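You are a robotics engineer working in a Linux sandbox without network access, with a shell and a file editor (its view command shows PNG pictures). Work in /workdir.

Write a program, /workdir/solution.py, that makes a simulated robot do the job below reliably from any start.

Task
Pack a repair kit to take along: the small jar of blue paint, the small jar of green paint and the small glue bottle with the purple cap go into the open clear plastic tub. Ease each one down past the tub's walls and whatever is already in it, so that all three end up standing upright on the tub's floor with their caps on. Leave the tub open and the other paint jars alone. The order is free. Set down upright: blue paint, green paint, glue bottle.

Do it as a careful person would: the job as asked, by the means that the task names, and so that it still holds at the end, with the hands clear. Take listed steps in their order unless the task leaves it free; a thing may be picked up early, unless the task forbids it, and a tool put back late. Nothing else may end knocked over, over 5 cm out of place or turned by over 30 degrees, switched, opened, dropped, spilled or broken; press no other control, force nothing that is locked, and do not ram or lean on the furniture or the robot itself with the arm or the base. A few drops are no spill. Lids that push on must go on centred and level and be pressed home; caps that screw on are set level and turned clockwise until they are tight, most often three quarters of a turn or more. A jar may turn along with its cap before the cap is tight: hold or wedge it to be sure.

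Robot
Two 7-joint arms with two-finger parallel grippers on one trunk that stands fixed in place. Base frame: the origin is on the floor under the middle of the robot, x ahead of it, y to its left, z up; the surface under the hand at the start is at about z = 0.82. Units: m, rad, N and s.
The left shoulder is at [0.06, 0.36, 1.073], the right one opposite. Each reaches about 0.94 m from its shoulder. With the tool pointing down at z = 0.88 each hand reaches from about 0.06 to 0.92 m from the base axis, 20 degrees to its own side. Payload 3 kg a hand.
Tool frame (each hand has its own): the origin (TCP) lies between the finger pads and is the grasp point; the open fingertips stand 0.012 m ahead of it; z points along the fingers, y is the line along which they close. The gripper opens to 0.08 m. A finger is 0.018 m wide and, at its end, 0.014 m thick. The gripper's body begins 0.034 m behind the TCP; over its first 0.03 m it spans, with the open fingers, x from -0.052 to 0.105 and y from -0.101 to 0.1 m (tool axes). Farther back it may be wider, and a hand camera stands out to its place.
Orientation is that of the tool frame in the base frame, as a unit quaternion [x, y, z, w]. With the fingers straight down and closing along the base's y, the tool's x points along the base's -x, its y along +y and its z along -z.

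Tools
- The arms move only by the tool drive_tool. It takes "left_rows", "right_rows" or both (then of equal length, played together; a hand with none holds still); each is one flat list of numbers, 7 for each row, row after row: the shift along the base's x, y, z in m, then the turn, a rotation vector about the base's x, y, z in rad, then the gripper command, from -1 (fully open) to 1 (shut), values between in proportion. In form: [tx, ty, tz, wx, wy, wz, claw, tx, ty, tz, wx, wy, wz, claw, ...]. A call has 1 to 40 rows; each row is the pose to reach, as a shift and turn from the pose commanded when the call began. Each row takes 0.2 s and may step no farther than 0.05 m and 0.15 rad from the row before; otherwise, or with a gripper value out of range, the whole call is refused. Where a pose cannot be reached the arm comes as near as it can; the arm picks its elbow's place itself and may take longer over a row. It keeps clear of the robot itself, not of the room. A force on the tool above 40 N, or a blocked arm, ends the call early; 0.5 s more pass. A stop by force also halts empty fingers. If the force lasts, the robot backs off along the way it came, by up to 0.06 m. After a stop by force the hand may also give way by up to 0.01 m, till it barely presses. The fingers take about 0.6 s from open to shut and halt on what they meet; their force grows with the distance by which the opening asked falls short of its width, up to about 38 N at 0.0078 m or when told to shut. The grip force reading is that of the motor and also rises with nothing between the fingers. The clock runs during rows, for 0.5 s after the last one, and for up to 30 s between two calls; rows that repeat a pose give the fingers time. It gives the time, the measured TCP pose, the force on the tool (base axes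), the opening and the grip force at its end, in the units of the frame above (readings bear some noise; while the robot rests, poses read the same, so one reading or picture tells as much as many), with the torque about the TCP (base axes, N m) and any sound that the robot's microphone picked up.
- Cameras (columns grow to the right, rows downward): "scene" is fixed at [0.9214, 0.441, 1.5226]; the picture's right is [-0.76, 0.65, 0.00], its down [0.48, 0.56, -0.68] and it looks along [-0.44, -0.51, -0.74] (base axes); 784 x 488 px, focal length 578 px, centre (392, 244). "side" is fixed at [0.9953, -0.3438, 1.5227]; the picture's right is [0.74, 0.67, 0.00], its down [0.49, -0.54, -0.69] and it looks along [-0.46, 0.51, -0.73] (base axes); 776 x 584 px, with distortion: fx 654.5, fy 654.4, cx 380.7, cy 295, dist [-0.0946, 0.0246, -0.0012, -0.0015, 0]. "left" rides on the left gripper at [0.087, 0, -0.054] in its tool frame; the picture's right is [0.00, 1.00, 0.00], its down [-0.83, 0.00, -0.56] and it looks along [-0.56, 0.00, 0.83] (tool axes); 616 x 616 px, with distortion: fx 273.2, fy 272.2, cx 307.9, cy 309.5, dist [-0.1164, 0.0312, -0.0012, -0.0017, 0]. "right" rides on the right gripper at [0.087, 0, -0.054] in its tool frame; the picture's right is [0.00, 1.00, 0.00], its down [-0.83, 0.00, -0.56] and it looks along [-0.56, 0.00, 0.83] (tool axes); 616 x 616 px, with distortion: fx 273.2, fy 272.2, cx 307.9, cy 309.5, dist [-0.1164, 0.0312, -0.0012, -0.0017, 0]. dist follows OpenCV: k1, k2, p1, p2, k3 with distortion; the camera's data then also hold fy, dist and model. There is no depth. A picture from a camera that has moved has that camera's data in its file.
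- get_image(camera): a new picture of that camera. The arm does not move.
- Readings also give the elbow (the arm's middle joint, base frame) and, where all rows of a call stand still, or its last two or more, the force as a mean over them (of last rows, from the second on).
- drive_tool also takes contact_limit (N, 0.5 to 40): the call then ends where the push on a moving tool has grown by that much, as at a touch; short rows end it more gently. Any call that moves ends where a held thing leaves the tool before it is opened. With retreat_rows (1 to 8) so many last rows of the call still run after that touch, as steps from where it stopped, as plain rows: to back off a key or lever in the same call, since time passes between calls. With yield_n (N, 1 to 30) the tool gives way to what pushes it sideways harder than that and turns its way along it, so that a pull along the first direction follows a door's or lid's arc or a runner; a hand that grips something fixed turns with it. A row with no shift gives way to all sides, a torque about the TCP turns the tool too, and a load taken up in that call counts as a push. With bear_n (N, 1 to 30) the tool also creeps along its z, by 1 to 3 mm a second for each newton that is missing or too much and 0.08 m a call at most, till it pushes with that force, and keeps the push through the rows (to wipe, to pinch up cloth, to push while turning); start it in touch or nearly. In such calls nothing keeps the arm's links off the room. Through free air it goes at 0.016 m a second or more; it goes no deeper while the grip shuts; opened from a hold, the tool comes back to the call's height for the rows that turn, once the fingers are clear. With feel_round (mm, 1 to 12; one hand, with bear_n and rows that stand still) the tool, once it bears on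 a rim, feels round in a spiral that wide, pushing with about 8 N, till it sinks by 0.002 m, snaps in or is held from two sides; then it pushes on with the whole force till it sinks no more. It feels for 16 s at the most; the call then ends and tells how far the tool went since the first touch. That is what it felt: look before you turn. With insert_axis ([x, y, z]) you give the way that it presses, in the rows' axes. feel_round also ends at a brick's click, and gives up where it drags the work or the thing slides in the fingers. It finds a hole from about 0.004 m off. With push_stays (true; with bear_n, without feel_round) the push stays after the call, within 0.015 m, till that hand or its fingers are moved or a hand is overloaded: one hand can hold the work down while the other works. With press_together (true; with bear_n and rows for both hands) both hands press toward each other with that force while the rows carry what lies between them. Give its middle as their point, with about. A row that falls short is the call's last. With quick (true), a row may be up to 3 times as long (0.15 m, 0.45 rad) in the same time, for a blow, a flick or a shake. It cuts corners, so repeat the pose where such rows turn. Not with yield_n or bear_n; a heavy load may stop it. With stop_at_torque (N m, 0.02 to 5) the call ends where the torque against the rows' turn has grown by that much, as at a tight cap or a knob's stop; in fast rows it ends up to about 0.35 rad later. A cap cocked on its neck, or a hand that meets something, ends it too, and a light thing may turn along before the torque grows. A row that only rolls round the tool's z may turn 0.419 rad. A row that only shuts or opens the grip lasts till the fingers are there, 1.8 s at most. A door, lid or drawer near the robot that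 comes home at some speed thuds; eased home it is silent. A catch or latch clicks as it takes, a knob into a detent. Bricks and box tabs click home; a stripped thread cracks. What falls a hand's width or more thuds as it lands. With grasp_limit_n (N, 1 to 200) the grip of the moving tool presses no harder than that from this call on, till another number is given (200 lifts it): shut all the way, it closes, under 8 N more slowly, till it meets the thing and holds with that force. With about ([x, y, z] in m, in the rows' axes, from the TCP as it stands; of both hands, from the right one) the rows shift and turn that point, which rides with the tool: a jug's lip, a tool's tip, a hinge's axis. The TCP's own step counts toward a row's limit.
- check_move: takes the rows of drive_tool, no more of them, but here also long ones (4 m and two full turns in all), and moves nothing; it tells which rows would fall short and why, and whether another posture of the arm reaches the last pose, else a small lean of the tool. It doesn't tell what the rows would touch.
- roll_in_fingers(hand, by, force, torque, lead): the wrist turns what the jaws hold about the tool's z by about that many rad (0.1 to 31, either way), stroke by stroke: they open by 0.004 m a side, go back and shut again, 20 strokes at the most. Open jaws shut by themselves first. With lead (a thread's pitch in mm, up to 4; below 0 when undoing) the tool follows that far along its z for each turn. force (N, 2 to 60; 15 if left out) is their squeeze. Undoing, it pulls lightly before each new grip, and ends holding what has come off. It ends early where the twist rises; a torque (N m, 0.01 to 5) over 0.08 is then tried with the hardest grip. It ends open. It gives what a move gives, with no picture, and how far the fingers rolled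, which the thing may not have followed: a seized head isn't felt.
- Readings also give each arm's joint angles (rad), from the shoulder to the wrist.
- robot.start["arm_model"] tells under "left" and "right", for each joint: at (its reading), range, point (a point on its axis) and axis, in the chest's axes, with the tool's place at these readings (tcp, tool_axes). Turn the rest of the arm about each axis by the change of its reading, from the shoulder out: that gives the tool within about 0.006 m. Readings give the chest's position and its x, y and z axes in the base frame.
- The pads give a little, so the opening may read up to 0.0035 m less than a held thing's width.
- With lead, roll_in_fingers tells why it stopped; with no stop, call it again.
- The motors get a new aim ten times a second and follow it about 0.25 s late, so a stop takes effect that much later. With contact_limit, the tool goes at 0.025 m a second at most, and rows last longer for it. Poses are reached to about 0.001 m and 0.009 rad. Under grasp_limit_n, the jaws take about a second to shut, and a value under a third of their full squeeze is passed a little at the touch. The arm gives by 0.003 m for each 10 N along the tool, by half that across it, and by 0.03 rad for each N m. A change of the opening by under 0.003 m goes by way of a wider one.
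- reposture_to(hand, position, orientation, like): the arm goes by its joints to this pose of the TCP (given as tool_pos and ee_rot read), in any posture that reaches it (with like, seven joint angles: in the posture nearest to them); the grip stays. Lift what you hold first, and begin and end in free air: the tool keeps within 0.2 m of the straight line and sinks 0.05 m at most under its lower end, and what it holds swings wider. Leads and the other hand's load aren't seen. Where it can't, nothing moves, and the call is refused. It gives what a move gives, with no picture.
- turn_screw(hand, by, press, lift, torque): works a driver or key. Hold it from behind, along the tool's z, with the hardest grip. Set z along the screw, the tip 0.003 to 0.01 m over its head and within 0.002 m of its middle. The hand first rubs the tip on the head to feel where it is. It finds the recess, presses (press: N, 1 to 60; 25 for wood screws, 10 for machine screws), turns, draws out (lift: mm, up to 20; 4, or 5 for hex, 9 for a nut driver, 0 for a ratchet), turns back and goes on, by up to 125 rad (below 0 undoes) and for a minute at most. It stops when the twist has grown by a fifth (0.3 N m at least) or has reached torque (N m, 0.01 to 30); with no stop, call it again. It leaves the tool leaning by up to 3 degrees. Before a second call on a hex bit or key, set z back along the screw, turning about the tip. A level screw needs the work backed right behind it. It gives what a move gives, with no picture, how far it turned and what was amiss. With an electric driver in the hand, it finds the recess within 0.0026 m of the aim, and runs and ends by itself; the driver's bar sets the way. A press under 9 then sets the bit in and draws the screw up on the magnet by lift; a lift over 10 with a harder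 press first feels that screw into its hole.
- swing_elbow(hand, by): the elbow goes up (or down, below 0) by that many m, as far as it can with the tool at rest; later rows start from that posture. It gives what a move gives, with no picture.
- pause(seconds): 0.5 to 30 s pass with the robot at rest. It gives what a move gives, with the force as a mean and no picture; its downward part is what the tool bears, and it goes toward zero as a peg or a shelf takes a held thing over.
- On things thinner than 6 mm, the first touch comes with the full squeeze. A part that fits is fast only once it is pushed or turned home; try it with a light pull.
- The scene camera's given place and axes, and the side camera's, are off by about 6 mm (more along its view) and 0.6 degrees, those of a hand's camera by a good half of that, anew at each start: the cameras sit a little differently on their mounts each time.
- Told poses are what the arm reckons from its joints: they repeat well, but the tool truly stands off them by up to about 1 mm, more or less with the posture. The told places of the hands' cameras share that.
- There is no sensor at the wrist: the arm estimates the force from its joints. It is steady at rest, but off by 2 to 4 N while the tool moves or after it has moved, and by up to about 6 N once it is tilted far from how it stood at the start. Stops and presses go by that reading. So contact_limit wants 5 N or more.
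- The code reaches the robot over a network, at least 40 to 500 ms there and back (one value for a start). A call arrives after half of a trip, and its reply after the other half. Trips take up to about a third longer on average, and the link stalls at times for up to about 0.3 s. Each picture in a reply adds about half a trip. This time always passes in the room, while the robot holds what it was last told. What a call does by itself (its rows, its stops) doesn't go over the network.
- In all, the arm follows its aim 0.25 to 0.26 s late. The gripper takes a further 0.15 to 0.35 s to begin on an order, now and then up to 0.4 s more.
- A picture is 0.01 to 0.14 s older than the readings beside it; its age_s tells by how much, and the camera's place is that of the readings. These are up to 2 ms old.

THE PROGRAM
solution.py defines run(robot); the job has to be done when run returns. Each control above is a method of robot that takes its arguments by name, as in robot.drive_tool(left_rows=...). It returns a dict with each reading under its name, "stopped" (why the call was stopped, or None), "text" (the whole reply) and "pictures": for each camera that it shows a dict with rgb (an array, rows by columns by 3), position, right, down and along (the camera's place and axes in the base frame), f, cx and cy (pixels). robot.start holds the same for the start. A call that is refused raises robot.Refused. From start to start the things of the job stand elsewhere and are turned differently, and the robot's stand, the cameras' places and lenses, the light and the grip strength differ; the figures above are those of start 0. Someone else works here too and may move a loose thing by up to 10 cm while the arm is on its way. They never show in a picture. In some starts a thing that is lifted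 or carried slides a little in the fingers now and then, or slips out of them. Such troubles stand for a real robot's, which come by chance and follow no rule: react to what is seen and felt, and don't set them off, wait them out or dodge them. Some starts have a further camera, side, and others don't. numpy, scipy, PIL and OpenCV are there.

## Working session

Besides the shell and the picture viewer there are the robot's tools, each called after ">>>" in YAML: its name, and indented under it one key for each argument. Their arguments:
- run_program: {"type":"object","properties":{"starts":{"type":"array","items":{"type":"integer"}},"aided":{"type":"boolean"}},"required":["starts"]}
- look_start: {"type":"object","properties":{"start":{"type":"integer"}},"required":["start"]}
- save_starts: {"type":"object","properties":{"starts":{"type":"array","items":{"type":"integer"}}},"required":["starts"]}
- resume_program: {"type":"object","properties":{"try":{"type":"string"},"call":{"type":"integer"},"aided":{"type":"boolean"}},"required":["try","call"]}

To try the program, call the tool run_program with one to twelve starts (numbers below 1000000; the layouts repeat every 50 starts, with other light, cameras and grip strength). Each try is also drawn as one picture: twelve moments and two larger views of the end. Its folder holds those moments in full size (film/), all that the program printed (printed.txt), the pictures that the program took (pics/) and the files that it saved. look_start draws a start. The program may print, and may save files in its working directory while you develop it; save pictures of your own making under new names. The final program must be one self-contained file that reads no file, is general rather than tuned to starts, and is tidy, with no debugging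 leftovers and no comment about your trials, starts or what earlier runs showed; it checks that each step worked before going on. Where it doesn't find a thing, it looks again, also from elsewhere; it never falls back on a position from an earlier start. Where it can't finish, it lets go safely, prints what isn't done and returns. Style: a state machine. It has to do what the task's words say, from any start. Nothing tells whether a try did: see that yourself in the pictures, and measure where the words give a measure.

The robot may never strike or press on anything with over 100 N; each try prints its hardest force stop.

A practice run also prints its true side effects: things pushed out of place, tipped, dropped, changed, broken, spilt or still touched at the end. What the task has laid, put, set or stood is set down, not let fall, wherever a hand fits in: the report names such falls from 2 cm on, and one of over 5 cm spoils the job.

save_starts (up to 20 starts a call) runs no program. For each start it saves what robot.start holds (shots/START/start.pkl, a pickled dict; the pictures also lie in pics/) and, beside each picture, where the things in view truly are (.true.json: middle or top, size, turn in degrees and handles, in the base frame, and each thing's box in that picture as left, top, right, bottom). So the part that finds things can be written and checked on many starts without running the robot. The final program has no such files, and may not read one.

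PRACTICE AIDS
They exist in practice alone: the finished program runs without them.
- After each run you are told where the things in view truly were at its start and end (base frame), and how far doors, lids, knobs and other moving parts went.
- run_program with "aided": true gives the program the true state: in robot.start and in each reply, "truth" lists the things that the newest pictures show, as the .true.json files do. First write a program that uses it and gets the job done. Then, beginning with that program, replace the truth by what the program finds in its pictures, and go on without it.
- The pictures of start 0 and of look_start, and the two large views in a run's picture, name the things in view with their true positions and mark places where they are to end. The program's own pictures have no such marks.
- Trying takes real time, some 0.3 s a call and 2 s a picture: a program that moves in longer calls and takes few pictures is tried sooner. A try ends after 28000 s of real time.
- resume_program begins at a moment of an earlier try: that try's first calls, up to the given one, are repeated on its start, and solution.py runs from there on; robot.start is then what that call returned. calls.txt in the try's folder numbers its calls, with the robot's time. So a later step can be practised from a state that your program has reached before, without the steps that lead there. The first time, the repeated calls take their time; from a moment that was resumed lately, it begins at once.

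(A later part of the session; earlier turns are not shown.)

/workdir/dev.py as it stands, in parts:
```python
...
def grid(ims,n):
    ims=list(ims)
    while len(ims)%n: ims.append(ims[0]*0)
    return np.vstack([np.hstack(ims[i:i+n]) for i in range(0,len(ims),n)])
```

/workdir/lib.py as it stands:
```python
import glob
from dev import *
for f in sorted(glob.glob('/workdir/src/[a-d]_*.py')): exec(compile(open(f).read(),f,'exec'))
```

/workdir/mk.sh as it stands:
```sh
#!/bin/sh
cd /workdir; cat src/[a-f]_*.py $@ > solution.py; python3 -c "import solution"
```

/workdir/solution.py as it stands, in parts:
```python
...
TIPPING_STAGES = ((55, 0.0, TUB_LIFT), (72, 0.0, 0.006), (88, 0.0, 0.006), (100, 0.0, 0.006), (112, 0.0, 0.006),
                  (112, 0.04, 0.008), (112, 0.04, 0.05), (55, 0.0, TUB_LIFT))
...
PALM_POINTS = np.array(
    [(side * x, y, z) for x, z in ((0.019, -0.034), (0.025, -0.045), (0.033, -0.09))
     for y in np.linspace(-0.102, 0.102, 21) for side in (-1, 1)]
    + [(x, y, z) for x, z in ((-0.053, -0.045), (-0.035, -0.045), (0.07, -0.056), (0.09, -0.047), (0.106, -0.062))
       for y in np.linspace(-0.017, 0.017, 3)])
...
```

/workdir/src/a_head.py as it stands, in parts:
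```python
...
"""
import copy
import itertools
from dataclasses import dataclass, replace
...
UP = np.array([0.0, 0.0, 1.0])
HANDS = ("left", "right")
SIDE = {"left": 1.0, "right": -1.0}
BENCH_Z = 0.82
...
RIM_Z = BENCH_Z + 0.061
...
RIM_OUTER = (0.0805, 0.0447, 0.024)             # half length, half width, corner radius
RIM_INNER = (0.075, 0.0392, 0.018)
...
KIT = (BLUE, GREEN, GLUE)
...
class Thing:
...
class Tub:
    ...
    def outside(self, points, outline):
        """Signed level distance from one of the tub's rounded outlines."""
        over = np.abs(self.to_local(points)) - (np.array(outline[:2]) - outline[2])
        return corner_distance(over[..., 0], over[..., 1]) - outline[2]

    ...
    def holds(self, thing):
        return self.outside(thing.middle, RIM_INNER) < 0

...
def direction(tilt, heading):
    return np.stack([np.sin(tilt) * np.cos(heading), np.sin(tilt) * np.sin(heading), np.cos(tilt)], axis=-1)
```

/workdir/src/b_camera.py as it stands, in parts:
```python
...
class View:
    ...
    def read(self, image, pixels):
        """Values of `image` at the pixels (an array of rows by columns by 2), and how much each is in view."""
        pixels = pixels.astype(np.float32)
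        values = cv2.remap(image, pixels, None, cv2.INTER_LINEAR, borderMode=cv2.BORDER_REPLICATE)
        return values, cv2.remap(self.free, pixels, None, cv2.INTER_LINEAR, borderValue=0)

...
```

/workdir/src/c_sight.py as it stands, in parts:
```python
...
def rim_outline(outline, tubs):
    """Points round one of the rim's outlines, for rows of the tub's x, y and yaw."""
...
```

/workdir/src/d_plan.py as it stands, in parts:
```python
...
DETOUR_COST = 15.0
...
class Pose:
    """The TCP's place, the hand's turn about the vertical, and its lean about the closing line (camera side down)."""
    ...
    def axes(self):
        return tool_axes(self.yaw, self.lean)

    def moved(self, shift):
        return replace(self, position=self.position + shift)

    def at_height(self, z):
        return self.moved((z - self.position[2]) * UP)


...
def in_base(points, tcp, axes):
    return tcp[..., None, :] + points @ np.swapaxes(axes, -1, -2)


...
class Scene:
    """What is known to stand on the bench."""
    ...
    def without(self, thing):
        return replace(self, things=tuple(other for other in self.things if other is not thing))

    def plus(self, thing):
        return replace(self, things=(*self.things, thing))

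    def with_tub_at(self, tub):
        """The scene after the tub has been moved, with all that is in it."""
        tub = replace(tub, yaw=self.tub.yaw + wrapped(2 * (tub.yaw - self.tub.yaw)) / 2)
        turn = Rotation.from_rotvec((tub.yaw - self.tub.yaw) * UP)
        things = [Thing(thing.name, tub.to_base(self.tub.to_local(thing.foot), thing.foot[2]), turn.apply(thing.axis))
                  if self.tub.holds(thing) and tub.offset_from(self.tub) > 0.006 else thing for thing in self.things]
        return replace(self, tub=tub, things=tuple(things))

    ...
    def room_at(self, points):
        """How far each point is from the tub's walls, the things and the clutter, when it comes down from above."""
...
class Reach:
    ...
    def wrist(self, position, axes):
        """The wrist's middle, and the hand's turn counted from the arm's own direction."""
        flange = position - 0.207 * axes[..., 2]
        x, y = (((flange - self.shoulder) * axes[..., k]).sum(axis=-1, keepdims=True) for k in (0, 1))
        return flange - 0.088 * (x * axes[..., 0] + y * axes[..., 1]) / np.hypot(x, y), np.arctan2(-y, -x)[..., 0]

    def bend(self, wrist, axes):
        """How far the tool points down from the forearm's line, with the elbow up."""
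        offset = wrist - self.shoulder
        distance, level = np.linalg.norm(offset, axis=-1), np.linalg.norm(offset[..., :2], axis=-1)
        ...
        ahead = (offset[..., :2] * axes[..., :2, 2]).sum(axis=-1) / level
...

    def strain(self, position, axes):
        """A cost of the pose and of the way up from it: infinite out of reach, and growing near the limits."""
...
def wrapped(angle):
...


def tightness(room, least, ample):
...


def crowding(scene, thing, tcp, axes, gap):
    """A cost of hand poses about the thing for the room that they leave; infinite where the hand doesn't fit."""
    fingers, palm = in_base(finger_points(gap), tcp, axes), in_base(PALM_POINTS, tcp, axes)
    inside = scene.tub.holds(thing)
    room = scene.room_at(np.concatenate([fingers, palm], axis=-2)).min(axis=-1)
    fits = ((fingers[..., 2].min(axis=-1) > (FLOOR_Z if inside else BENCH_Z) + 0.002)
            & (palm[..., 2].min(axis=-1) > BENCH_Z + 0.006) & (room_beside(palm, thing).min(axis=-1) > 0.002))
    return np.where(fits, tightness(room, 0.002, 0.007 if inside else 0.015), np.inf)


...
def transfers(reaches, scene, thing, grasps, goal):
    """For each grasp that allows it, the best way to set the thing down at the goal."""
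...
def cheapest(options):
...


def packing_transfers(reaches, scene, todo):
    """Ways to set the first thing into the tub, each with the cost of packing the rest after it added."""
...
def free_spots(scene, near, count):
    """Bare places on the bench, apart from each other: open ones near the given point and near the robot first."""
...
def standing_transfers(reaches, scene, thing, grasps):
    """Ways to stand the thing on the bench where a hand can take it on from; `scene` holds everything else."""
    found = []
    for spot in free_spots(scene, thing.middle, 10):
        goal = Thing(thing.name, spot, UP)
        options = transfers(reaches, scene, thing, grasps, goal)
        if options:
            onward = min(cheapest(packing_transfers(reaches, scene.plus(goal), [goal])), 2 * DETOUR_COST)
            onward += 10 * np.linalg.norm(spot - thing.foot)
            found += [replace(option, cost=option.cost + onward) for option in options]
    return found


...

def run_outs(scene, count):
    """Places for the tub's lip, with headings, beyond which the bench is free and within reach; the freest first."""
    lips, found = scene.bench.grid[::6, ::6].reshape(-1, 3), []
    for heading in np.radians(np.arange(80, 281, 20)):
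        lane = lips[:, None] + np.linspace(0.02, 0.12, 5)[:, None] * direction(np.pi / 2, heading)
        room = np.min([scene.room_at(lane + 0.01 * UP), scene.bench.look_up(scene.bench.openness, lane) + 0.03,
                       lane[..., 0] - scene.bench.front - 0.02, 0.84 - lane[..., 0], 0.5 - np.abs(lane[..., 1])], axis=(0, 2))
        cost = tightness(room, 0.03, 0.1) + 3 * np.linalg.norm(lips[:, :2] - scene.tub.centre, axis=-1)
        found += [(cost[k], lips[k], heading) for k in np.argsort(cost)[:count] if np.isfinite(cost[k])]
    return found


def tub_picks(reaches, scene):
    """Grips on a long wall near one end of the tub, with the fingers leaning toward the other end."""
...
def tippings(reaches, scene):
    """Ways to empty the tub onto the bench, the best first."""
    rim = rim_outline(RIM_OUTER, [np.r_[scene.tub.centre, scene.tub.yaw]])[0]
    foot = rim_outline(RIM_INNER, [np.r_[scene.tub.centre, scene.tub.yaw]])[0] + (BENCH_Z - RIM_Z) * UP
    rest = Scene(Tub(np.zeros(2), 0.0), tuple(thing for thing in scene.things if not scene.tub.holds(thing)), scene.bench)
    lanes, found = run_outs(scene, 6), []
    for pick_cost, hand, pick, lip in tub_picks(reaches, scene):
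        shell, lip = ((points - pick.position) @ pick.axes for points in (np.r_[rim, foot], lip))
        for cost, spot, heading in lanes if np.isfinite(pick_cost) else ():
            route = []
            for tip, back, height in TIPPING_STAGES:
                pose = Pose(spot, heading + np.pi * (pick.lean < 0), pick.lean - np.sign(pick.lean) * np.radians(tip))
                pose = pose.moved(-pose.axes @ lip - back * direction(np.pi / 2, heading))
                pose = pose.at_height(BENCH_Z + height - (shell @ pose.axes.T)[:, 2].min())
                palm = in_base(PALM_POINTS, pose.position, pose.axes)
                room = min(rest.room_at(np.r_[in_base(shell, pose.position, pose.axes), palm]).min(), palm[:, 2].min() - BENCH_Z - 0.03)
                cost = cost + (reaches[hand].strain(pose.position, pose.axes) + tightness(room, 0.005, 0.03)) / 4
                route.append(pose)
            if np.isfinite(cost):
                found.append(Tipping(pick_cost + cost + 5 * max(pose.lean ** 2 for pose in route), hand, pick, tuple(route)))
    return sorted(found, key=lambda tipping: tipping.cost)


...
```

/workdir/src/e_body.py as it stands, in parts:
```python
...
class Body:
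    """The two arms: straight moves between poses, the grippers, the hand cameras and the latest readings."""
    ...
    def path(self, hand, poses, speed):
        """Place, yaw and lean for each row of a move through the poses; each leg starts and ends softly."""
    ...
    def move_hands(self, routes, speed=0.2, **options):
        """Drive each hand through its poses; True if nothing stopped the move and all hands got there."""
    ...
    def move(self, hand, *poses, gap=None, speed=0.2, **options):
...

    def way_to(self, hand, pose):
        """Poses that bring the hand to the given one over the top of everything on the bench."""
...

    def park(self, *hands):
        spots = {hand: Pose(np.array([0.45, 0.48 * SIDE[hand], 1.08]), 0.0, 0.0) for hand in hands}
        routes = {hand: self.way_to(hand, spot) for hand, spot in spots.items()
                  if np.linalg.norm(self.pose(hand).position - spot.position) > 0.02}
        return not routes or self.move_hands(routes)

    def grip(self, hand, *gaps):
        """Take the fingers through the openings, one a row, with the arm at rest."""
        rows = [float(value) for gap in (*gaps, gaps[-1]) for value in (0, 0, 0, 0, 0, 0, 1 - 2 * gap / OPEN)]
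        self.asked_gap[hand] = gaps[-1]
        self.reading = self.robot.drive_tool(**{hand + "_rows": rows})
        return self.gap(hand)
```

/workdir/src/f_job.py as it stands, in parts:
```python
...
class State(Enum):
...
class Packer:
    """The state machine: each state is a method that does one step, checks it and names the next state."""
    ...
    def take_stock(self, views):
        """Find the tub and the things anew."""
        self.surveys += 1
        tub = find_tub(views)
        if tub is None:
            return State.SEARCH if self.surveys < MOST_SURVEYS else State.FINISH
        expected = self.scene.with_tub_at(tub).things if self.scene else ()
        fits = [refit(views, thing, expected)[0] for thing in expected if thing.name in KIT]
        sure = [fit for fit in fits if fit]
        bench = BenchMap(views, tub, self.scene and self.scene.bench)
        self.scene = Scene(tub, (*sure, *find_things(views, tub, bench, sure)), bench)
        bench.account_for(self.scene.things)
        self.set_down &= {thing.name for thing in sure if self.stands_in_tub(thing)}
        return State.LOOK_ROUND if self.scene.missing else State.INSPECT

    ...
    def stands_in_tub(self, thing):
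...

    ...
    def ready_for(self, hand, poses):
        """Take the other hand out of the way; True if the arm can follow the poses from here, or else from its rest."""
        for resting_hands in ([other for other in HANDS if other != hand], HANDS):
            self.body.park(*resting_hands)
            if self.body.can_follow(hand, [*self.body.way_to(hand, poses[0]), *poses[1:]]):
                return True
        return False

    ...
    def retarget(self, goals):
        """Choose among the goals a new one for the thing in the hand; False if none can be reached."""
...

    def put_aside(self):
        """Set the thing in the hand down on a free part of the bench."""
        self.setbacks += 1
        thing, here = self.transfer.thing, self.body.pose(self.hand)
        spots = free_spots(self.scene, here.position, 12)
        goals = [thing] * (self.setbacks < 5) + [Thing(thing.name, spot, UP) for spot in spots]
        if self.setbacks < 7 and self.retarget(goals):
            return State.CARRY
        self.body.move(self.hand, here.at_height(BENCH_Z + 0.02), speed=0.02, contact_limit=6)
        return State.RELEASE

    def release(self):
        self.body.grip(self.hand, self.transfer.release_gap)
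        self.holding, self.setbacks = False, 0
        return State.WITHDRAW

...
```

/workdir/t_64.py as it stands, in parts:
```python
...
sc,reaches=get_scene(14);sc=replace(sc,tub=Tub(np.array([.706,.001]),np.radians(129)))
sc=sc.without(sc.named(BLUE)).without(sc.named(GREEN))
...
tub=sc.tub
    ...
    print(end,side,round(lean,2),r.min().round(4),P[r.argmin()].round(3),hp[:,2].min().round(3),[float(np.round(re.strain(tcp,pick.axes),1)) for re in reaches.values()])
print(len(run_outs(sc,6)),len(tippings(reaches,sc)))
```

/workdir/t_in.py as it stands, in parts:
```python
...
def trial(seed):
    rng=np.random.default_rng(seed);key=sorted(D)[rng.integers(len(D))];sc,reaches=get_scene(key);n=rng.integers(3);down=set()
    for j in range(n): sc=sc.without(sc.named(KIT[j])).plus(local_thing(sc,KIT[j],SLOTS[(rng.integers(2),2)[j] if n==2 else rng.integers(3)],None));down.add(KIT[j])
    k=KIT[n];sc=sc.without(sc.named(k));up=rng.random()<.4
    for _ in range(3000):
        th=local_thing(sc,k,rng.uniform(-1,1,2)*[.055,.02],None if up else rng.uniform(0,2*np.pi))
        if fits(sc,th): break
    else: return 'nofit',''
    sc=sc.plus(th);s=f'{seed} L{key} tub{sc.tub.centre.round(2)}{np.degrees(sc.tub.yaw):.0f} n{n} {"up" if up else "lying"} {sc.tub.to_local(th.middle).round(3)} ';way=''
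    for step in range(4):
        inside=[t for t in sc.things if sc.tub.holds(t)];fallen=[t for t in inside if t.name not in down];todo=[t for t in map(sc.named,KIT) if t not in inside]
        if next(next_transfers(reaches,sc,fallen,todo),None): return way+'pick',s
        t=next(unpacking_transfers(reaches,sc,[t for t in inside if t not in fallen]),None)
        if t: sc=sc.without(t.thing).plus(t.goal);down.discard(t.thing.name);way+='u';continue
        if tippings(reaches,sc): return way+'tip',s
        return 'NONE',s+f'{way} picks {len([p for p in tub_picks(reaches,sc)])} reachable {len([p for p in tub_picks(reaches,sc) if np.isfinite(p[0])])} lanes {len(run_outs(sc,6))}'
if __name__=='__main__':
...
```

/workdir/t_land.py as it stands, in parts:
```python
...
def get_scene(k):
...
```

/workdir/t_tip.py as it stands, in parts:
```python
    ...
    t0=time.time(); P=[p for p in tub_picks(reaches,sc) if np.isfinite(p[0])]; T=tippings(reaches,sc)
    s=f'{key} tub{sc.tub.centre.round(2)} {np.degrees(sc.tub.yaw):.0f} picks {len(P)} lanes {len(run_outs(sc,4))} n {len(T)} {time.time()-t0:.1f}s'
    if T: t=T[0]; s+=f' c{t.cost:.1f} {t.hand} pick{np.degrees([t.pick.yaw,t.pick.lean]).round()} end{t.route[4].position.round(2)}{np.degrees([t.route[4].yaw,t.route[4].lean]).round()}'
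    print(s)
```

```bash
cd /workdir && cat >> t_64.py <<'E'
rim = rim_outline(RIM_OUTER, [np.r_[tub.centre, tub.yaw]])[0];foot = rim_outline(RIM_INNER, [np.r_[tub.centre, tub.yaw]])[0] + (BENCH_Z - RIM_Z) * UP
rest = Scene(Tub(np.zeros(2), 0.0), tuple(thing for thing in sc.things if not tub.holds(thing)), sc.bench)
print([(t.name,t.foot.round(2)) for t in rest.things],sc.bench.front)
for pc,hand,pick,lip in tub_picks(reaches,sc):
    if not np.isfinite(pc): continue
    shell, lip = ((points - pick.position) @ pick.axes for points in (np.r_[rim, foot], lip));print(hand,pick.lean)
    for cost,spot,heading in run_outs(sc,2):
        S=[];Rm=[];H=[]
        for tip, back, height in TIPPING_STAGES:
            pose = Pose(spot, heading + np.pi * (pick.lean < 0), pick.lean - np.sign(pick.lean) * np.radians(tip))
            pose = pose.moved(-pose.axes @ lip - back * direction(np.pi / 2, heading));pose = pose.at_height(BENCH_Z + height - (shell @ pose.axes.T)[:, 2].min())
            palm = in_base(PALM_POINTS, pose.position, pose.axes)
            Rm.append(rest.room_at(np.r_[in_base(shell, pose.position, pose.axes), palm]).min());H.append(palm[:,2].min()-BENCH_Z);S.append(reaches[hand].strain(pose.position,pose.axes))
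        print('  ',round(cost,1),spot[:2].round(2),round(np.degrees(heading)),'room',round(min(Rm),3),round(min(H),3),''.join('.' if np.isfinite(x) else 'X' for x in S))
E
python3 t_64.py | tail -n +10
```

```text
[('other paint', array([0.76, 0.35, 0.82])), ('glue bottle', array([ 0.76, -0.23,  0.82]))] 0.6400000000000001
right -0.8377580409572782
   0.9 [0.74 0.14] 80 room 0.04 0.048 XXXXXXXX
   1.2 [0.74 0.11] 80 room 0.068 0.048 XXXXXXXX
   1.0 [0.77 0.11] 100 room 0.084 0.048 XXXXXXXX
   1.0 [0.77 0.14] 100 room 0.058 0.048 XXXXXXXX
   2.3 [0.77 0.08] 120 room 0.105 0.048 XXXXXXXX
   2.4 [0.8  0.05] 120 room 0.075 0.048 XXXXXXXX
   2.6 [0.8  0.08] 140 room 0.05 0.048 XXX....X
   2.6 [0.8  0.11] 140 room 0.055 0.048 XXXXXXXX
   2.6 [ 0.8 -0.1] 220 room 0.005 0.048 X...X..X
   2.9 [0.8  0.23] 220 room 0.058 0.048 XXXX.XXX
   2.8 [0.8  0.23] 240 room 0.04 0.048 XXXXXXXX
   2.8 [0.77 0.26] 240 room -0.002 0.048 XXXX.XXX
   1.4 [0.77 0.26] 260 room -0.009 0.048 XXXXXXXX
   2.0 [0.77 0.29] 260 room -0.015 0.048 XXXXXXXX
   1.1 [0.74 0.26] 280 room -0.009 0.048 XXXXXXXX
   1.5 [0.74 0.23] 280 room 0.006 0.048 XXXXXXXX
right 0.8377580409572782
   0.9 [0.74 0.14] 80 room 0.073 0.089 XXXXXXXX
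   1.2 [0.74 0.11] 80 room 0.089 0.089 XXXXXXXX
   1.0 [0.77 0.11] 100 room 0.102 0.089 XXXXXXXX
   1.0 [0.77 0.14] 100 room 0.084 0.089 XXXXXXXX
   2.3 [0.77 0.08] 120 room 0.105 0.089 XXXXXXXX
   2.4 [0.8  0.05] 120 room 0.075 0.089 XXXXXXXX
   2.6 [0.8  0.08] 140 room 0.05 0.089 XXX....X
   2.6 [0.8  0.11] 140 room 0.055 0.089 XXXXXXXX
   2.6 [ 0.8 -0.1] 220 room 0.008 0.089 XXXXXXXX
   2.9 [0.8  0.23] 220 room 0.058 0.089 XXXXXXXX
   2.8 [0.8  0.23] 240 room 0.04 0.089 XXXXXXXX
   2.8 [0.77 0.26] 240 room -0.002 0.089 XXXXXXXX
   1.4 [0.77 0.26] 260 room -0.009 0.089 XXXXXXXX
   2.0 [0.77 0.29] 260 room -0.015 0.089 XXXXXXXX
   1.1 [0.74 0.26] 280 room -0.009 0.089 XXXXXXXX
   1.5 [0.74 0.23] 280 room 0.006 0.089 XXXXXXXX
```

```bash
cd /workdir && python3 - <<'E'
p='src/d_plan.py';s=open(p).read()
s=s.replace('''def run_outs(scene, count):
    """Places for the tub's lip, with headings, beyond which the bench is free and within reach; the freest first."""
    lips, found = scene.bench.grid[::6, ::6].reshape(-1, 3), []
''','''def run_outs(scene, reach, count):
    """Places within reach for the tub's lip, with headings, beyond which the bench is free."""
    lips, found = scene.bench.grid[::6, ::6].reshape(-1, 3), []
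    distance = np.linalg.norm(lips[:, :2] - scene.tub.centre, axis=-1)
    effort = 3 * distance + tightness(0.86 - np.linalg.norm((lips - reach.shoulder)[:, :2], axis=-1), 0.0, 0.15)
''')
s=s.replace('''        cost = tightness(room, 0.03, 0.1) + 3 * np.linalg.norm(lips[:, :2] - scene.tub.centre, axis=-1)
''','''        cost = effort + tightness(room, 0.03, 0.1)
''')
s=s.replace('''    lanes, found = run_outs(scene, 6), []
''','''    lanes, found = {hand: run_outs(scene, reach, 6) for hand, reach in reaches.items()}, []
''')
s=s.replace("in lanes if np.isfinite(pick_cost) else ():","in lanes[hand] if np.isfinite(pick_cost) else ():")
# relay only where it helps
s=s.replace('''    for spot in free_spots(scene, thing.middle, 10):
        goal = Thing(thing.name, spot, UP)
        options = transfers(reaches, scene, thing, grasps, goal)
        if options:
            onward = min(cheapest(packing_transfers(reaches, scene.plus(goal), [goal])), 2 * DETOUR_COST)
            onward += 10 * np.linalg.norm(spot - thing.foot)
            found += [replace(option, cost=option.cost + onward) for option in options]
    return found
''','''    relay = thing.upright and not scene.tub.holds(thing)
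    for spot in free_spots(scene, (thing.middle + scene.tub.middle) / 2 if relay else thing.middle, 10):
        goal = Thing(thing.name, spot, UP)
        options = transfers(reaches, scene, thing, grasps, goal)
        if options:
            onward = cheapest(packing_transfers(reaches, scene.plus(goal), [goal]))
            onward = 10 * np.linalg.norm(spot - thing.foot) + (onward if relay else min(onward, 2 * DETOUR_COST))
            found += [replace(option, cost=option.cost + onward) for option in options if np.isfinite(onward)]
    return found
''')
open(p,'w').write(s)
E
sed -i 's/print(len(run_outs(sc,6)),/print(/' t_64.py; sed -i '/^rim = /,$d' t_64.py; python3 t_64.py | tail -1; sed -i 's/ lanes {len(run_outs(sc,6))}//' t_in.py; sed -i 's/ lanes {len(run_outs(sc,4))}//' t_tip.py
(python3 t_land.py 0 lift 80; python3 t_land.py 0 carry 60; python3 t_land.py 0 moved 80) 2>&1 | cut -c1-200
```

```text
0
19 L17 green [ 0.8  -0.06  0.84] 22 loc[ 0.04 -0.08] rel12: NONE grasps 0 notub 53 alone 53 0s
68 L14 green [ 0.84 -0.09  0.84] -135 loc[-0.16 -0.05] rel97: NONE grasps 0 notub 22 alone 22 0s
lift solved 78 of 80 steps [ 0 41 37]
12 L18 blue  [0.91 0.08 0.84] -119 loc[-0.   -0.14] rel121: NONE grasps 0 notub 1 alone 1 0s
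18 L26 green [ 0.93 -0.    0.84] -128 loc[ 0.11 -0.15] rel-146: NONE grasps 0 notub 0 alone 0 0s
36 L11 blue  [0.86 0.2  0.84] -167 loc[0.11 0.05] rel-179: NONE grasps 0 notub 38 alone 38 0s
38 L7 green [ 0.87 -0.03  0.84] 144 loc[ 0.11 -0.12] rel117: NONE grasps 0 notub 5 alone 5 0s
39 L29 green [ 0.94 -0.01  0.84] -74 loc[ 0.1 -0.1] rel-119: NONE grasps 0 notub 0 alone 0 0s
41 L19 glue  [0.9  0.01 0.83] -44 loc[ 0.11 -0.09] rel-68: NONE grasps 0 notub 2 alone 2 0s
50 L23 glue  [0.87 0.1  0.83] 23 loc[-0.01 -0.12] rel-62: NONE grasps 0 notub 24 alone 24 0s
carry solved 53 of 60 steps [ 0 27 26]
moved solved 80 of 80 steps [80]
```

```bash
cd /workdir && cat > t_64b.py <<'E'
import io,contextlib
with contextlib.redirect_stdout(io.StringIO()): from t_64 import *
rim = rim_outline(RIM_OUTER, [np.r_[tub.centre, tub.yaw]])[0];foot = rim_outline(RIM_INNER, [np.r_[tub.centre, tub.yaw]])[0] + (BENCH_Z - RIM_Z) * UP
rest = Scene(Tub(np.zeros(2), 0.0), tuple(thing for thing in sc.things if not tub.holds(thing)), sc.bench)
for pc,hand,pick,lip in tub_picks(reaches,sc):
    if not np.isfinite(pc): continue
    shell, lip = ((points - pick.position) @ pick.axes for points in (np.r_[rim, foot], lip));print(hand,pick.lean)
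    for cost,spot,heading in run_outs(sc,reaches[hand],1):
        S=[];Rm=[];H=[]
        for tip, back, height in TIPPING_STAGES:
            pose = Pose(spot, heading + np.pi * (pick.lean < 0), pick.lean - np.sign(pick.lean) * np.radians(tip))
            pose = pose.moved(-pose.axes @ lip - back * direction(np.pi / 2, heading));pose = pose.at_height(BENCH_Z + height - (shell @ pose.axes.T)[:, 2].min())
            palm = in_base(PALM_POINTS, pose.position, pose.axes);re=reaches[hand];w,turn=re.wrist(pose.position,pose.axes)
            Rm.append(rest.room_at(np.r_[in_base(shell, pose.position, pose.axes), palm]).min());H.append(palm[:,2].min()-BENCH_Z)
            S.append('.' if np.isfinite(re.strain(pose.position,pose.axes)) else 'B' if re.bend(w,pose.axes)<-.45 else 'T' if abs(wrapped(turn-re.idle_turn))>2.4 else 'L' if w[2]<.94 else 'R')
        print('  ',round(cost,1),spot[:2].round(2),round(np.degrees(heading)),'room',round(min(Rm),3),round(min(H),3),''.join(S))
E
python3 t_64b.py; python3 - <<'E'
import sys;sys.path.insert(0,'/workdir')
from t_land import *
sc,_=get_scene(14);b=sc.bench
im=np.dstack([np.clip(t*2500,0,255) for t in(b.openness,b.clear,b.bulk)]).astype(np.uint8)[::-1,::-1]
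cv2.imwrite('/workdir/v.png',cv2.resize(im,None,fx=3,fy=3,interpolation=cv2.INTER_NEAREST)[...,::-1])
E
```

```text
right -0.8377580409572782
   3.6 [0.74 0.11] 80 room 0.068 0.048 TTTTTTTT
   4.1 [0.74 0.11] 100 room 0.099 0.048 TTTTTTTT
   3.6 [ 0.77 -0.37] 120 room -0.01 0.048 ........
   3.5 [ 0.8  -0.37] 140 room -0.01 0.048 R...B..R
   3.3 [ 0.8  -0.28] 220 room -0.01 0.048 R......R
   3.4 [ 0.77 -0.1 ] 240 room -0.008 0.048 R......R
   4.5 [ 0.74 -0.25] 260 room -0.01 0.048 R......R
   4.2 [ 0.71 -0.22] 280 room -0.01 0.048 ........
right 0.8377580409572782
   3.6 [0.74 0.11] 80 room 0.089 0.089 RRRRRRRR
   4.1 [0.74 0.11] 100 room 0.109 0.089 RRRRRRRR
   3.6 [ 0.77 -0.37] 120 room -0.01 0.089 ........
   3.5 [ 0.8  -0.37] 140 room -0.01 0.089 R...B..R
   3.3 [ 0.8  -0.28] 220 room -0.01 0.089 TTTTTTTT
   3.4 [ 0.77 -0.1 ] 240 room 0.004 0.089 TTTTTTTT
   4.5 [ 0.74 -0.25] 260 room -0.01 0.089 TTT....T
   4.2 [ 0.71 -0.22] 280 room -0.01 0.089 T......T
```

View /workdir/v.png

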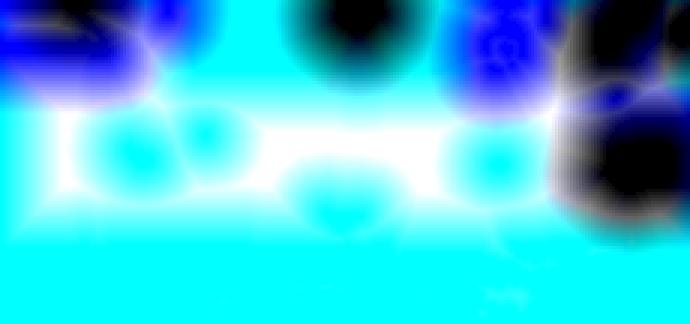

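```bash
cd /workdir && python3 - <<'E'
p='src/d_plan.py';s=open(p).read()
s=s.replace("run_outs(scene, reach, 6)","run_outs(scene, reach, 12)")
s=s.replace('''    inside = scene.tub.holds(thing)
    room =''','''    inside = scene.tub.holds(thing)
    room =''')
open(p,'w').write(s)
p='src/e_body.py';s=open(p).read()
old=s[s.index('    def park(self'):s.index('    def grip(self')]
new='''    def awkward(self, hand):
        """Whether the elbow has wandered far to one side."""
        return abs(self.reading[hand + "_joint angles"][2]) > 0.9

    def park(self, *hands):
        """Take the hands to their rests beside the work, with the elbows up."""
        spots = {hand: Pose(np.array([0.45, 0.48 * SIDE[hand], 1.08]), 0.0, 0.0) for hand in hands}
        routes = {hand: self.way_to(hand, spot) for hand, spot in spots.items()
                  if np.linalg.norm(self.pose(hand).position - spot.position) > 0.02}
        if routes and not self.move_hands(routes):
            return
        for hand in filter(self.awkward, hands):
            with contextlib.suppress(self.robot.Refused):
                self.reading = self.robot.reposture_to(
                    hand=hand, position=self.reading[hand + "_tool_pos"], orientation=self.reading[hand + "_ee_rot"],
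                    like=self.robot.start[hand + "_joint angles"])

'''
s=s.replace(old,new);open(p,'w').write(s)
p='src/a_head.py';s=open(p).read();s=s.replace("import copy\n","import contextlib\nimport copy\n");open(p,'w').write(s)
p='src/f_job.py';s=open(p).read()
s=s.replace("self.set_down &= {thing.name for thing in sure if self.stands_in_tub(thing)}","self.set_down &= {thing.name for thing in self.scene.things if self.stands_in_tub(thing)}")
s=s.replace("for resting_hands in ([other for other in HANDS if other != hand], HANDS):","for resting_hands in ([other for other in HANDS if other != hand or self.body.awkward(other)], HANDS):")
old=s[s.index('    def put_aside(self'):s.index('    def release(self')]
new='''    def put_aside(self):
        """Stand the thing in the hand on a free part of the bench, or else put it back."""
        self.setbacks += 1
        self.failed.append(self.transfer.grasp)
        thing, missed, here = self.transfer.thing, self.transfer.goal, self.body.pose(self.hand)
        goals = [Thing(thing.name, spot, UP) for spot in free_spots(self.scene, here.position, 12)
                 if np.linalg.norm(spot - missed.foot) > 0.05]
        if (self.setbacks < 6 and self.retarget(goals)) or (self.setbacks < 7 and self.retarget([thing])):
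            return State.CARRY
        self.body.move(self.hand, here.at_height(BENCH_Z + 0.02), speed=0.02, contact_limit=6)
        return State.RELEASE

'''
s=s.replace(old,new);open(p,'w').write(s)
E
python3 t_64.py | tail -1
cat > exp5.py <<'E'

def run(robot):
    b=Body(robot);L=open('log.txt','w')
    def say(*a): print(b.reading['clock'],*a,np.round(b.reading['left_joint angles'],2),b.reading['left_tool_pos'],b.reading['left_elbow'],file=L,flush=True)
    b.park(*HANDS);say('parked')
    for like in([1.5,-.45,-1.2,2.4,-.4,1.1,.4],[2.5,-1.0,-2.0,2.4,-.6,1.1,.4],[2.8,.5,-2.6,2.4,0,1.1,.4]):
        try: b.reading=robot.reposture_to(hand='left',position=b.reading['left_tool_pos'],orientation=b.reading['left_ee_rot'],like=like);say('bad',b.reading['text'][:150].replace('\n',' '))
        except robot.Refused as e: say('refused',e)
        b.move('left',Pose(np.array([.72,.1,.98]),0.,0.));say('work')
        b.park('left');say('parked',b.awkward('left'))
E
./mk.sh exp5.py
```

```text
0
```

>>> run_program:
  starts: [50]

```text
start 50: the program ran to its end; ended at 46 s after 13 calls; force stops 0; side effects: none; picture: runs/031_start50/film.png
truly, at the start (base frame, m): slate blue paint pot middle [0.7, 0.25, 0.845], turned -90.0 degrees; carry box top [0.668, 0.1, 0.824], turned -78.0 degrees; moss green paint pot middle [0.7, -0.13, 0.845], turned -90.0 degrees; super glue bottle middle [0.66, -0.23, 0.862], turned -90.0 degrees; super glue cap middle [0.66, -0.23, 0.892], turned -90.0 degrees; moss green pot lid middle [0.7, -0.13, 0.868], turned -90.0 degrees; slate blue pot lid middle [0.7, 0.25, 0.868], turned -90.0 degrees; yellow ochre pot lid middle [0.66, 0.35, 0.868], turned -90.0 degrees; yellow ochre paint pot middle [0.66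, 0.35, 0.845], turned -90.0 degrees; storage tub middle [0.668, 0.1, 0.85], turned -78.0 degrees; pigment dish middle [0.85, -0.24, 0.826], turned -90.0 degrees; lid middle [0.68, -0.5, 0.833], turned -90.0 degrees; brown paint dish middle [0.94, -0.24, 0.826], turned -90.0 degrees
truly, at the end (base frame, m): slate blue paint pot middle [0.7, 0.25, 0.845], turned -90.0 degrees; carry box top [0.668, 0.1, 0.824], turned -78.0 degrees; moss green paint pot middle [0.7, -0.13, 0.845], turned -90.0 degrees; super glue bottle middle [0.66, -0.23, 0.862], turned -90.0 degrees; yellow ochre pot lid middle [0.66, 0.35, 0.868], turned -90.0 degrees; lid middle [0.68, -0.5, 0.833], turned -90.0 degrees; yellow ochre paint pot middle [0.66, 0.35, 0.845], turned -90.0 degrees; super glue cap middle [0.66, -0.23, 0.892], turned -90.0 degrees; slate blue pot lid middle [0.7, 0.25, 0.868], turned -90.0 degrees; primer spray button middle [0.88, -0.535, 0.972], slid to -0.0 (shut 0.0, open 0.003)
truly, parts that move: primer spray button slides from 0 (shut) to 3 (open) mm: -0 at the start, -0 to -0 on the way, -0 at the end
```

```bash
cd /workdir && cat runs/031_start50/log.txt | cut -c1-330
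```

```text
2.8 parked [-0.08 -0.44 -0.2   2.49 -0.1   1.08 -0.22] [0.4503, 0.4801, 1.0796] [-0.003, 0.371, 1.3929]
5.3 bad clock: 5.3 left_tool_pos: [0.4508, 0.4798, 1.0798] left_ee_rot: [-0.002, 1.0, 0.003, 0.002] left_contact_force: [0.5, -2.0, -0.2] left_moment: [0.08,  [ 0.99 -1.   -1.03  2.43 -0.82  1.44  0.39] [0.4508, 0.4798, 1.0798] [-0.0141, 0.601, 1.2811]
8.9 work [ 2.78 -0.91 -2.05  1.42 -0.81  1.3   0.77] [0.7193, 0.0997, 0.9797] [0.3411, 0.3901, 1.236]
15.4 parked False [-0.49 -0.44  0.18  2.5   0.09  1.08 -0.37] [0.4497, 0.4811, 1.0794] [0.0121, 0.318, 1.3929]
19.1 bad clock: 19.1 left_tool_pos: [0.4499, 0.4811, 1.0795] left_ee_rot: [-0.002, 1.0, 0.0, 0.003] left_contact_force: [-0.5, -2.1, -0.4] left_moment: [0.28,  [ 1.32 -1.53 -1.03  2.38 -1.14  1.9   0.64] [0.4499, 0.4811, 1.0795] [0.0499, 0.682, 1.127]
22.5 work [ 2.67 -1.27 -1.63  1.39 -1.27  1.57  0.91] [0.7196, 0.0999, 0.9799] [0.368, 0.4241, 1.1618]
29.6 parked False [-0.49 -0.44  0.18  2.49  0.08  1.09 -0.37] [0.4502, 0.4802, 1.0792] [0.0139, 0.3189, 1.3939]
35.8 bad clock: 35.8 left_tool_pos: [0.4504, 0.4799, 1.0796] left_ee_rot: [0.002, 1.0, 0.001, -0.002] left_contact_force: [-0.2, -1.6, 0.1] left_moment: [0.17, [ 2.4   0.47 -2.73  2.48  0.2   1.1  -0.47] [0.4504, 0.4799, 1.0796] [0.0271, 0.2841, 1.3887]
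39.2 work [ 2.8  -0.88 -2.11  1.42 -0.76  1.28  0.76] [0.7197, 0.1004, 0.9791] [0.338, 0.3828, 1.243]
45.7 parked False [-0.52 -0.45  0.2   2.5   0.1   1.08 -0.38] [0.4497, 0.4799, 1.0808] [0.0119, 0.314, 1.393]
```

```bash
cd /workdir && cat > move.py <<'E'

# ======== practice-only: the belief is shifted before a plan, as if the thing had been moved after it
_plan=Packer.plan
def _plan2(self):
    s=self.body.robot
    if 'mrng' not in s.__dict__: s.mrng=np.random.default_rng(int(time.time()*1e3)%100000);s.nm=0;s.last=None
    rng=s.mrng;sc=self.scene;todo=[t for t in map(sc.named,KIT) if t and not sc.tub.holds(t)]
    if todo and s.nm<3 and s.last!=len(self.set_down):
        s.nm+=1;s.last=len(self.set_down);kind=rng.choice(['tub','tub','thing','other'])
        for _ in range(500):
            d=direction(np.pi/2,rng.uniform(0,6.28))*rng.uniform(.01,.1)
            if kind=='tub':
                new=sc.with_tub_at(Tub(sc.tub.centre+d[:2],sc.tub.yaw+rng.normal(0,.25)));rim=rim_outline(RIM_OUTER,[np.r_[new.tub.centre,new.tub.yaw]])[0]
                if rim[:,0].min()>sc.bench.front-.02 and new.tub.centre[0]<.8 and all(new.tub.outside(t.foot,RIM_OUTER)>.04 for t in sc.things if not sc.tub.holds(t)): break
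            else:
                cands=todo[:1] if kind=='thing' else [t for t in sc.things if t is not todo[0] and not sc.tub.holds(t)]
                if not cands: new=sc;break
                t=min(cands,key=lambda t:np.linalg.norm(t.foot-todo[0].foot));m=replace(t,foot=t.foot+d);new=sc.without(t).plus(m)
                if not sc.tub.holds(m) and sc.without(t).room_at(m.foot+.02*UP)>.04 and sc.bench.front+.02<m.foot[0]<.82: break
        else: new=sc
        s.say('   !belief',kind,(d*1e3).round()[:2],'turn',round(np.degrees(new.tub.yaw-sc.tub.yaw)));self.scene=new
    return _plan(self)
Packer.plan=_plan2
E
./mk.sh harness.py move.py
```

```text
(no output)
```

>>> run_program:
  starts: [68,69,70,71,72,73]
  aided: true

```text
start 68: the program ran to its end; ended at 203 s after 120 calls; force stops 0; side effects: none; picture: runs/032_start68/film.png
truly, at the start (base frame, m): slate blue paint pot middle [0.8, 0.25, 0.845], turned -90.0 degrees; carry box top [0.783, 0.014, 0.824], turned -60.0 degrees; moss green paint pot middle [0.8, -0.13, 0.845], turned -90.0 degrees; super glue bottle middle [0.76, -0.23, 0.862], turned -90.0 degrees; yellow ochre pot lid middle [0.76, 0.35, 0.868], turned -90.0 degrees; slate blue pot lid middle [0.8, 0.25, 0.868], turned -90.0 degrees; yellow ochre paint pot middle [0.76, 0.35, 0.845], turned -90.0 degrees; super glue cap middle [0.76, -0.23, 0.892], turned -90.0 degrees; moss green pot lid middle [0.8, -0.13, 0.868], turned -90.0 degrees
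truly, at the end (base frame, m): slate blue paint pot middle [0.762, 0.05, 0.849], turned -140.0 degrees; carry box top [0.782, 0.013, 0.824], turned -60.0 degrees; moss green paint pot middle [0.781, 0.014, 0.849], turned -114.0 degrees; super glue bottle middle [0.803, -0.023, 0.866], turned -113.0 degrees; yellow ochre pot lid middle [0.76, 0.35, 0.868], turned -90.0 degrees; lid middle [0.78, -0.5, 0.833], turned -90.0 degrees; yellow ochre paint pot middle [0.76, 0.35, 0.845], turned -90.0 degrees
truly, parts that move: primer spray button slides from 0 (shut) to 3 (open) mm: -0 at the start, -0 to -0 on the way, -0 at the end
All three stand in the tub.

start 69: the program ran to its end; ended at 175 s after 91 calls; force stops 0; side effects: none; picture: runs/032_start69/film.png
truly, at the start (base frame, m): slate blue paint pot middle [0.8, 0.2, 0.845], turned -90.0 degrees; carry box top [0.759, 0.053, 0.824], turned -156.0 degrees; moss green paint pot middle [0.8, -0.18, 0.845], turned -90.0 degrees; super glue bottle middle [0.76, -0.28, 0.862], turned -90.0 degrees; super glue cap middle [0.76, -0.28, 0.892], turned -90.0 degrees; yellow ochre pot lid middle [0.76, 0.3, 0.868], turned -90.0 degrees; slate blue pot lid middle [0.8, 0.2, 0.868], turned -90.0 degrees; yellow ochre paint pot middle [0.76, 0.3, 0.845], turned -90.0 degrees; moss green pot lid middle [0.8, -0.18, 0.868], turned -90.0 degrees; storage tub middle [0.759, 0.053, 0.85], turned -156.0 degrees
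truly, at the end (base frame, m): slate blue paint pot middle [0.759, 0.053, 0.849], turned -108.0 degrees; carry box top [0.759, 0.053, 0.824], turned -156.0 degrees; moss green paint pot middle [0.719, 0.036, 0.849], turned -79.0 degrees; super glue bottle middle [0.796, 0.069, 0.866], turned -60.0 degrees; yellow ochre pot lid middle [0.76, 0.3, 0.868], turned -90.0 degrees; lid middle [0.78, -0.55, 0.833], turned -90.0 degrees; yellow ochre paint pot middle [0.76, 0.3, 0.845], turned -90.0 degrees
truly, parts that move: primer spray button slides from 0 (shut) to 3 (open) mm: -0 at the start, -0 to -0 on the way, -0 at the end
All three stand in the tub.

start 70: the program ran to its end; ended at 178 s after 101 calls; force stops 0; side effects: none; picture: runs/032_start70/film.png
truly, at the start (base frame, m): slate blue paint pot middle [0.8, 0.2, 0.845], turned -90.0 degrees; carry box top [0.7, 0.01, 0.824], turned -96.0 degrees; moss green paint pot middle [0.8, -0.18, 0.845], turned -90.0 degrees; super glue bottle middle [0.76, -0.28, 0.862], turned -90.0 degrees; yellow ochre pot lid middle [0.76, 0.3, 0.868], turned -90.0 degrees; slate blue pot lid middle [0.8, 0.2, 0.868], turned -90.0 degrees; yellow ochre paint pot middle [0.76, 0.3, 0.845], turned -90.0 degrees; super glue cap middle [0.76, -0.28, 0.892], turned -90.0 degrees; storage tub middle [0.7, 0.01, 0.85], turned -96.0 degrees; moss green pot lid middle [0.8, -0.18, 0.868], turned -90.0 degrees
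truly, at the end (base frame, m): slate blue paint pot middle [0.7, 0.01, 0.849], turned -107.0 degrees; carry box top [0.701, 0.009, 0.824], turned -96.0 degrees; moss green paint pot middle [0.695, -0.032, 0.849], turned -49.0 degrees; super glue bottle middle [0.703, 0.052, 0.866], turned -54.0 degrees; lid middle [0.78, -0.55, 0.833], turned -90.0 degrees; yellow ochre pot lid middle [0.76, 0.3, 0.868], turned -90.0 degrees; yellow ochre paint pot middle [0.76, 0.3, 0.845], turned -90.0 degrees
truly, parts that move: primer spray button slides from 0 (shut) to 3 (open) mm: -0 at the start, -0 to -0 on the way, -0 at the end
All three stand in the tub.

start 71: the program ran to its end; ended at 158 s after 95 calls; force stops 0; side effects: none; picture: runs/032_start71/film.png
truly, at the start (base frame, m): slate blue paint pot middle [0.8, 0.25, 0.845], turned -90.0 degrees; carry box top [0.709, -0.019, 0.824], turned -6.0 degrees; moss green paint pot middle [0.8, -0.13, 0.845], turned -90.0 degrees; super glue bottle middle [0.76, -0.23, 0.862], turned -90.0 degrees; super glue cap middle [0.76, -0.23, 0.892], turned -90.0 degrees; slate blue pot lid middle [0.8, 0.25, 0.868], turned -90.0 degrees; yellow ochre pot lid middle [0.76, 0.35, 0.868], turned -90.0 degrees; yellow ochre paint pot middle [0.76, 0.35, 0.845], turned -90.0 degrees; storage tub middle [0.709, -0.019, 0.85], turned -6.0 degrees; moss green pot lid middle [0.8, -0.13, 0.868], turned -90.0 degrees; lid middle [0.78, -0.5, 0.833], turned -90.0 degrees; pigment dish middle [0.95, -0.24, 0.826], turned -90.0 degrees
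truly, at the end (base frame, m): slate blue paint pot middle [0.708, -0.02, 0.849], turned -130.0 degrees; carry box top [0.709, -0.019, 0.824], turned -6.0 degrees; moss green paint pot middle [0.666, -0.015, 0.849], turned 179.0 degrees; super glue bottle middle [0.749, -0.025, 0.866], turned -80.0 degrees; yellow ochre pot lid middle [0.76, 0.35, 0.868], turned -90.0 degrees; lid middle [0.78, -0.5, 0.833], turned -90.0 degrees; yellow ochre paint pot middle [0.76, 0.35, 0.845], turned -90.0 degrees
truly, parts that move: primer spray button slides from 0 (shut) to 3 (open) mm: -0 at the start, -0 to -0 on the way, -0 at the end
All three stand in the tub.

start 72: the program ran to its end; ended at 155 s after 95 calls; force stops 0; side effects: none; picture: runs/032_start72/film.png
truly, at the start (base frame, m): slate blue paint pot middle [0.7, 0.25, 0.845], turned -90.0 degrees; carry box top [0.721, 0.073, 0.824], turned -110.0 degrees; moss green paint pot middle [0.7, -0.13, 0.845], turned -90.0 degrees; super glue bottle middle [0.66, -0.23, 0.862], turned -90.0 degrees; super glue cap middle [0.66, -0.23, 0.892], turned -90.0 degrees; moss green pot lid middle [0.7, -0.13, 0.868], turned -90.0 degrees; slate blue pot lid middle [0.7, 0.25, 0.868], turned -90.0 degrees; yellow ochre pot lid middle [0.66, 0.35, 0.868], turned -90.0 degrees; yellow ochre paint pot middle [0.66, 0.35, 0.845], turned -90.0 degrees; storage tub middle [0.721, 0.073, 0.85], turned -110.0 degrees; pigment dish middle [0.85, -0.24, 0.826], turned -90.0 degrees; lid middle [0.68, -0.5, 0.833], turned -90.0 degrees; brown paint dish middle [0.94, -0.24, 0.826], turned -90.0 degrees
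truly, at the end (base frame, m): slate blue paint pot middle [0.721, 0.073, 0.849], turned -102.0 degrees; carry box top [0.721, 0.073, 0.824], turned -110.0 degrees; moss green paint pot middle [0.708, 0.034, 0.849], turned -39.0 degrees; super glue bottle middle [0.736, 0.111, 0.866], turned -71.0 degrees; yellow ochre pot lid middle [0.66, 0.35, 0.868], turned -90.0 degrees; lid middle [0.68, -0.5, 0.833], turned -90.0 degrees; yellow ochre paint pot middle [0.66, 0.35, 0.845], turned -90.0 degrees; primer spray button middle [0.88, -0.535, 0.972], slid to -0.0 (shut 0.0, open 0.003)
truly, parts that move: primer spray button slides from 0 (shut) to 3 (open) mm: -0 at the start, -0 to -0 on the way, -0 at the end
All three stand in the tub.

start 73: the program ran to its end; ended at 291 s after 135 calls; force stops 0; side effects: none; picture: runs/032_start73/film.png
truly, at the start (base frame, m): slate blue paint pot middle [0.75, 0.25, 0.845], turned -90.0 degrees; carry box top [0.756, 0.122, 0.824], turned -95.0 degrees; moss green paint pot middle [0.75, -0.13, 0.845], turned -90.0 degrees; super glue bottle middle [0.71, -0.23, 0.862], turned -90.0 degrees; super glue cap middle [0.71, -0.23, 0.892], turned -90.0 degrees; yellow ochre pot lid middle [0.71, 0.35, 0.868], turned -90.0 degrees; slate blue pot lid middle [0.75, 0.25, 0.868], turned -90.0 degrees; yellow ochre paint pot middle [0.71, 0.35, 0.845], turned -90.0 degrees; moss green pot lid middle [0.75, -0.13, 0.868], turned -90.0 degrees; storage tub middle [0.756, 0.122, 0.85], turned -95.0 degrees; pigment dish middle [0.9, -0.24, 0.826], turned -90.0 degrees
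truly, at the end (base frame, m): slate blue paint pot middle [0.753, 0.123, 0.849], turned -49.0 degrees; carry box top [0.755, 0.122, 0.824], turned -94.0 degrees; moss green paint pot middle [0.757, 0.165, 0.849], turned -140.0 degrees; super glue bottle middle [0.751, 0.08, 0.866], turned -97.0 degrees; yellow ochre pot lid middle [0.71, 0.35, 0.868], turned -90.0 degrees; lid middle [0.73, -0.5, 0.833], turned -90.0 degrees; yellow ochre paint pot middle [0.71, 0.35, 0.845], turned -90.0 degrees
truly, parts that move: height gauge head slides from 0 (shut) to 95 (open) mm: 60 at the start, 60 to 60 on the way, 60 at the end; primer spray button slides from 0 (shut) to 3 (open) mm: -0 at the start, -0 to -0 on the way, -0 at the end
All three stand in the tub.
```

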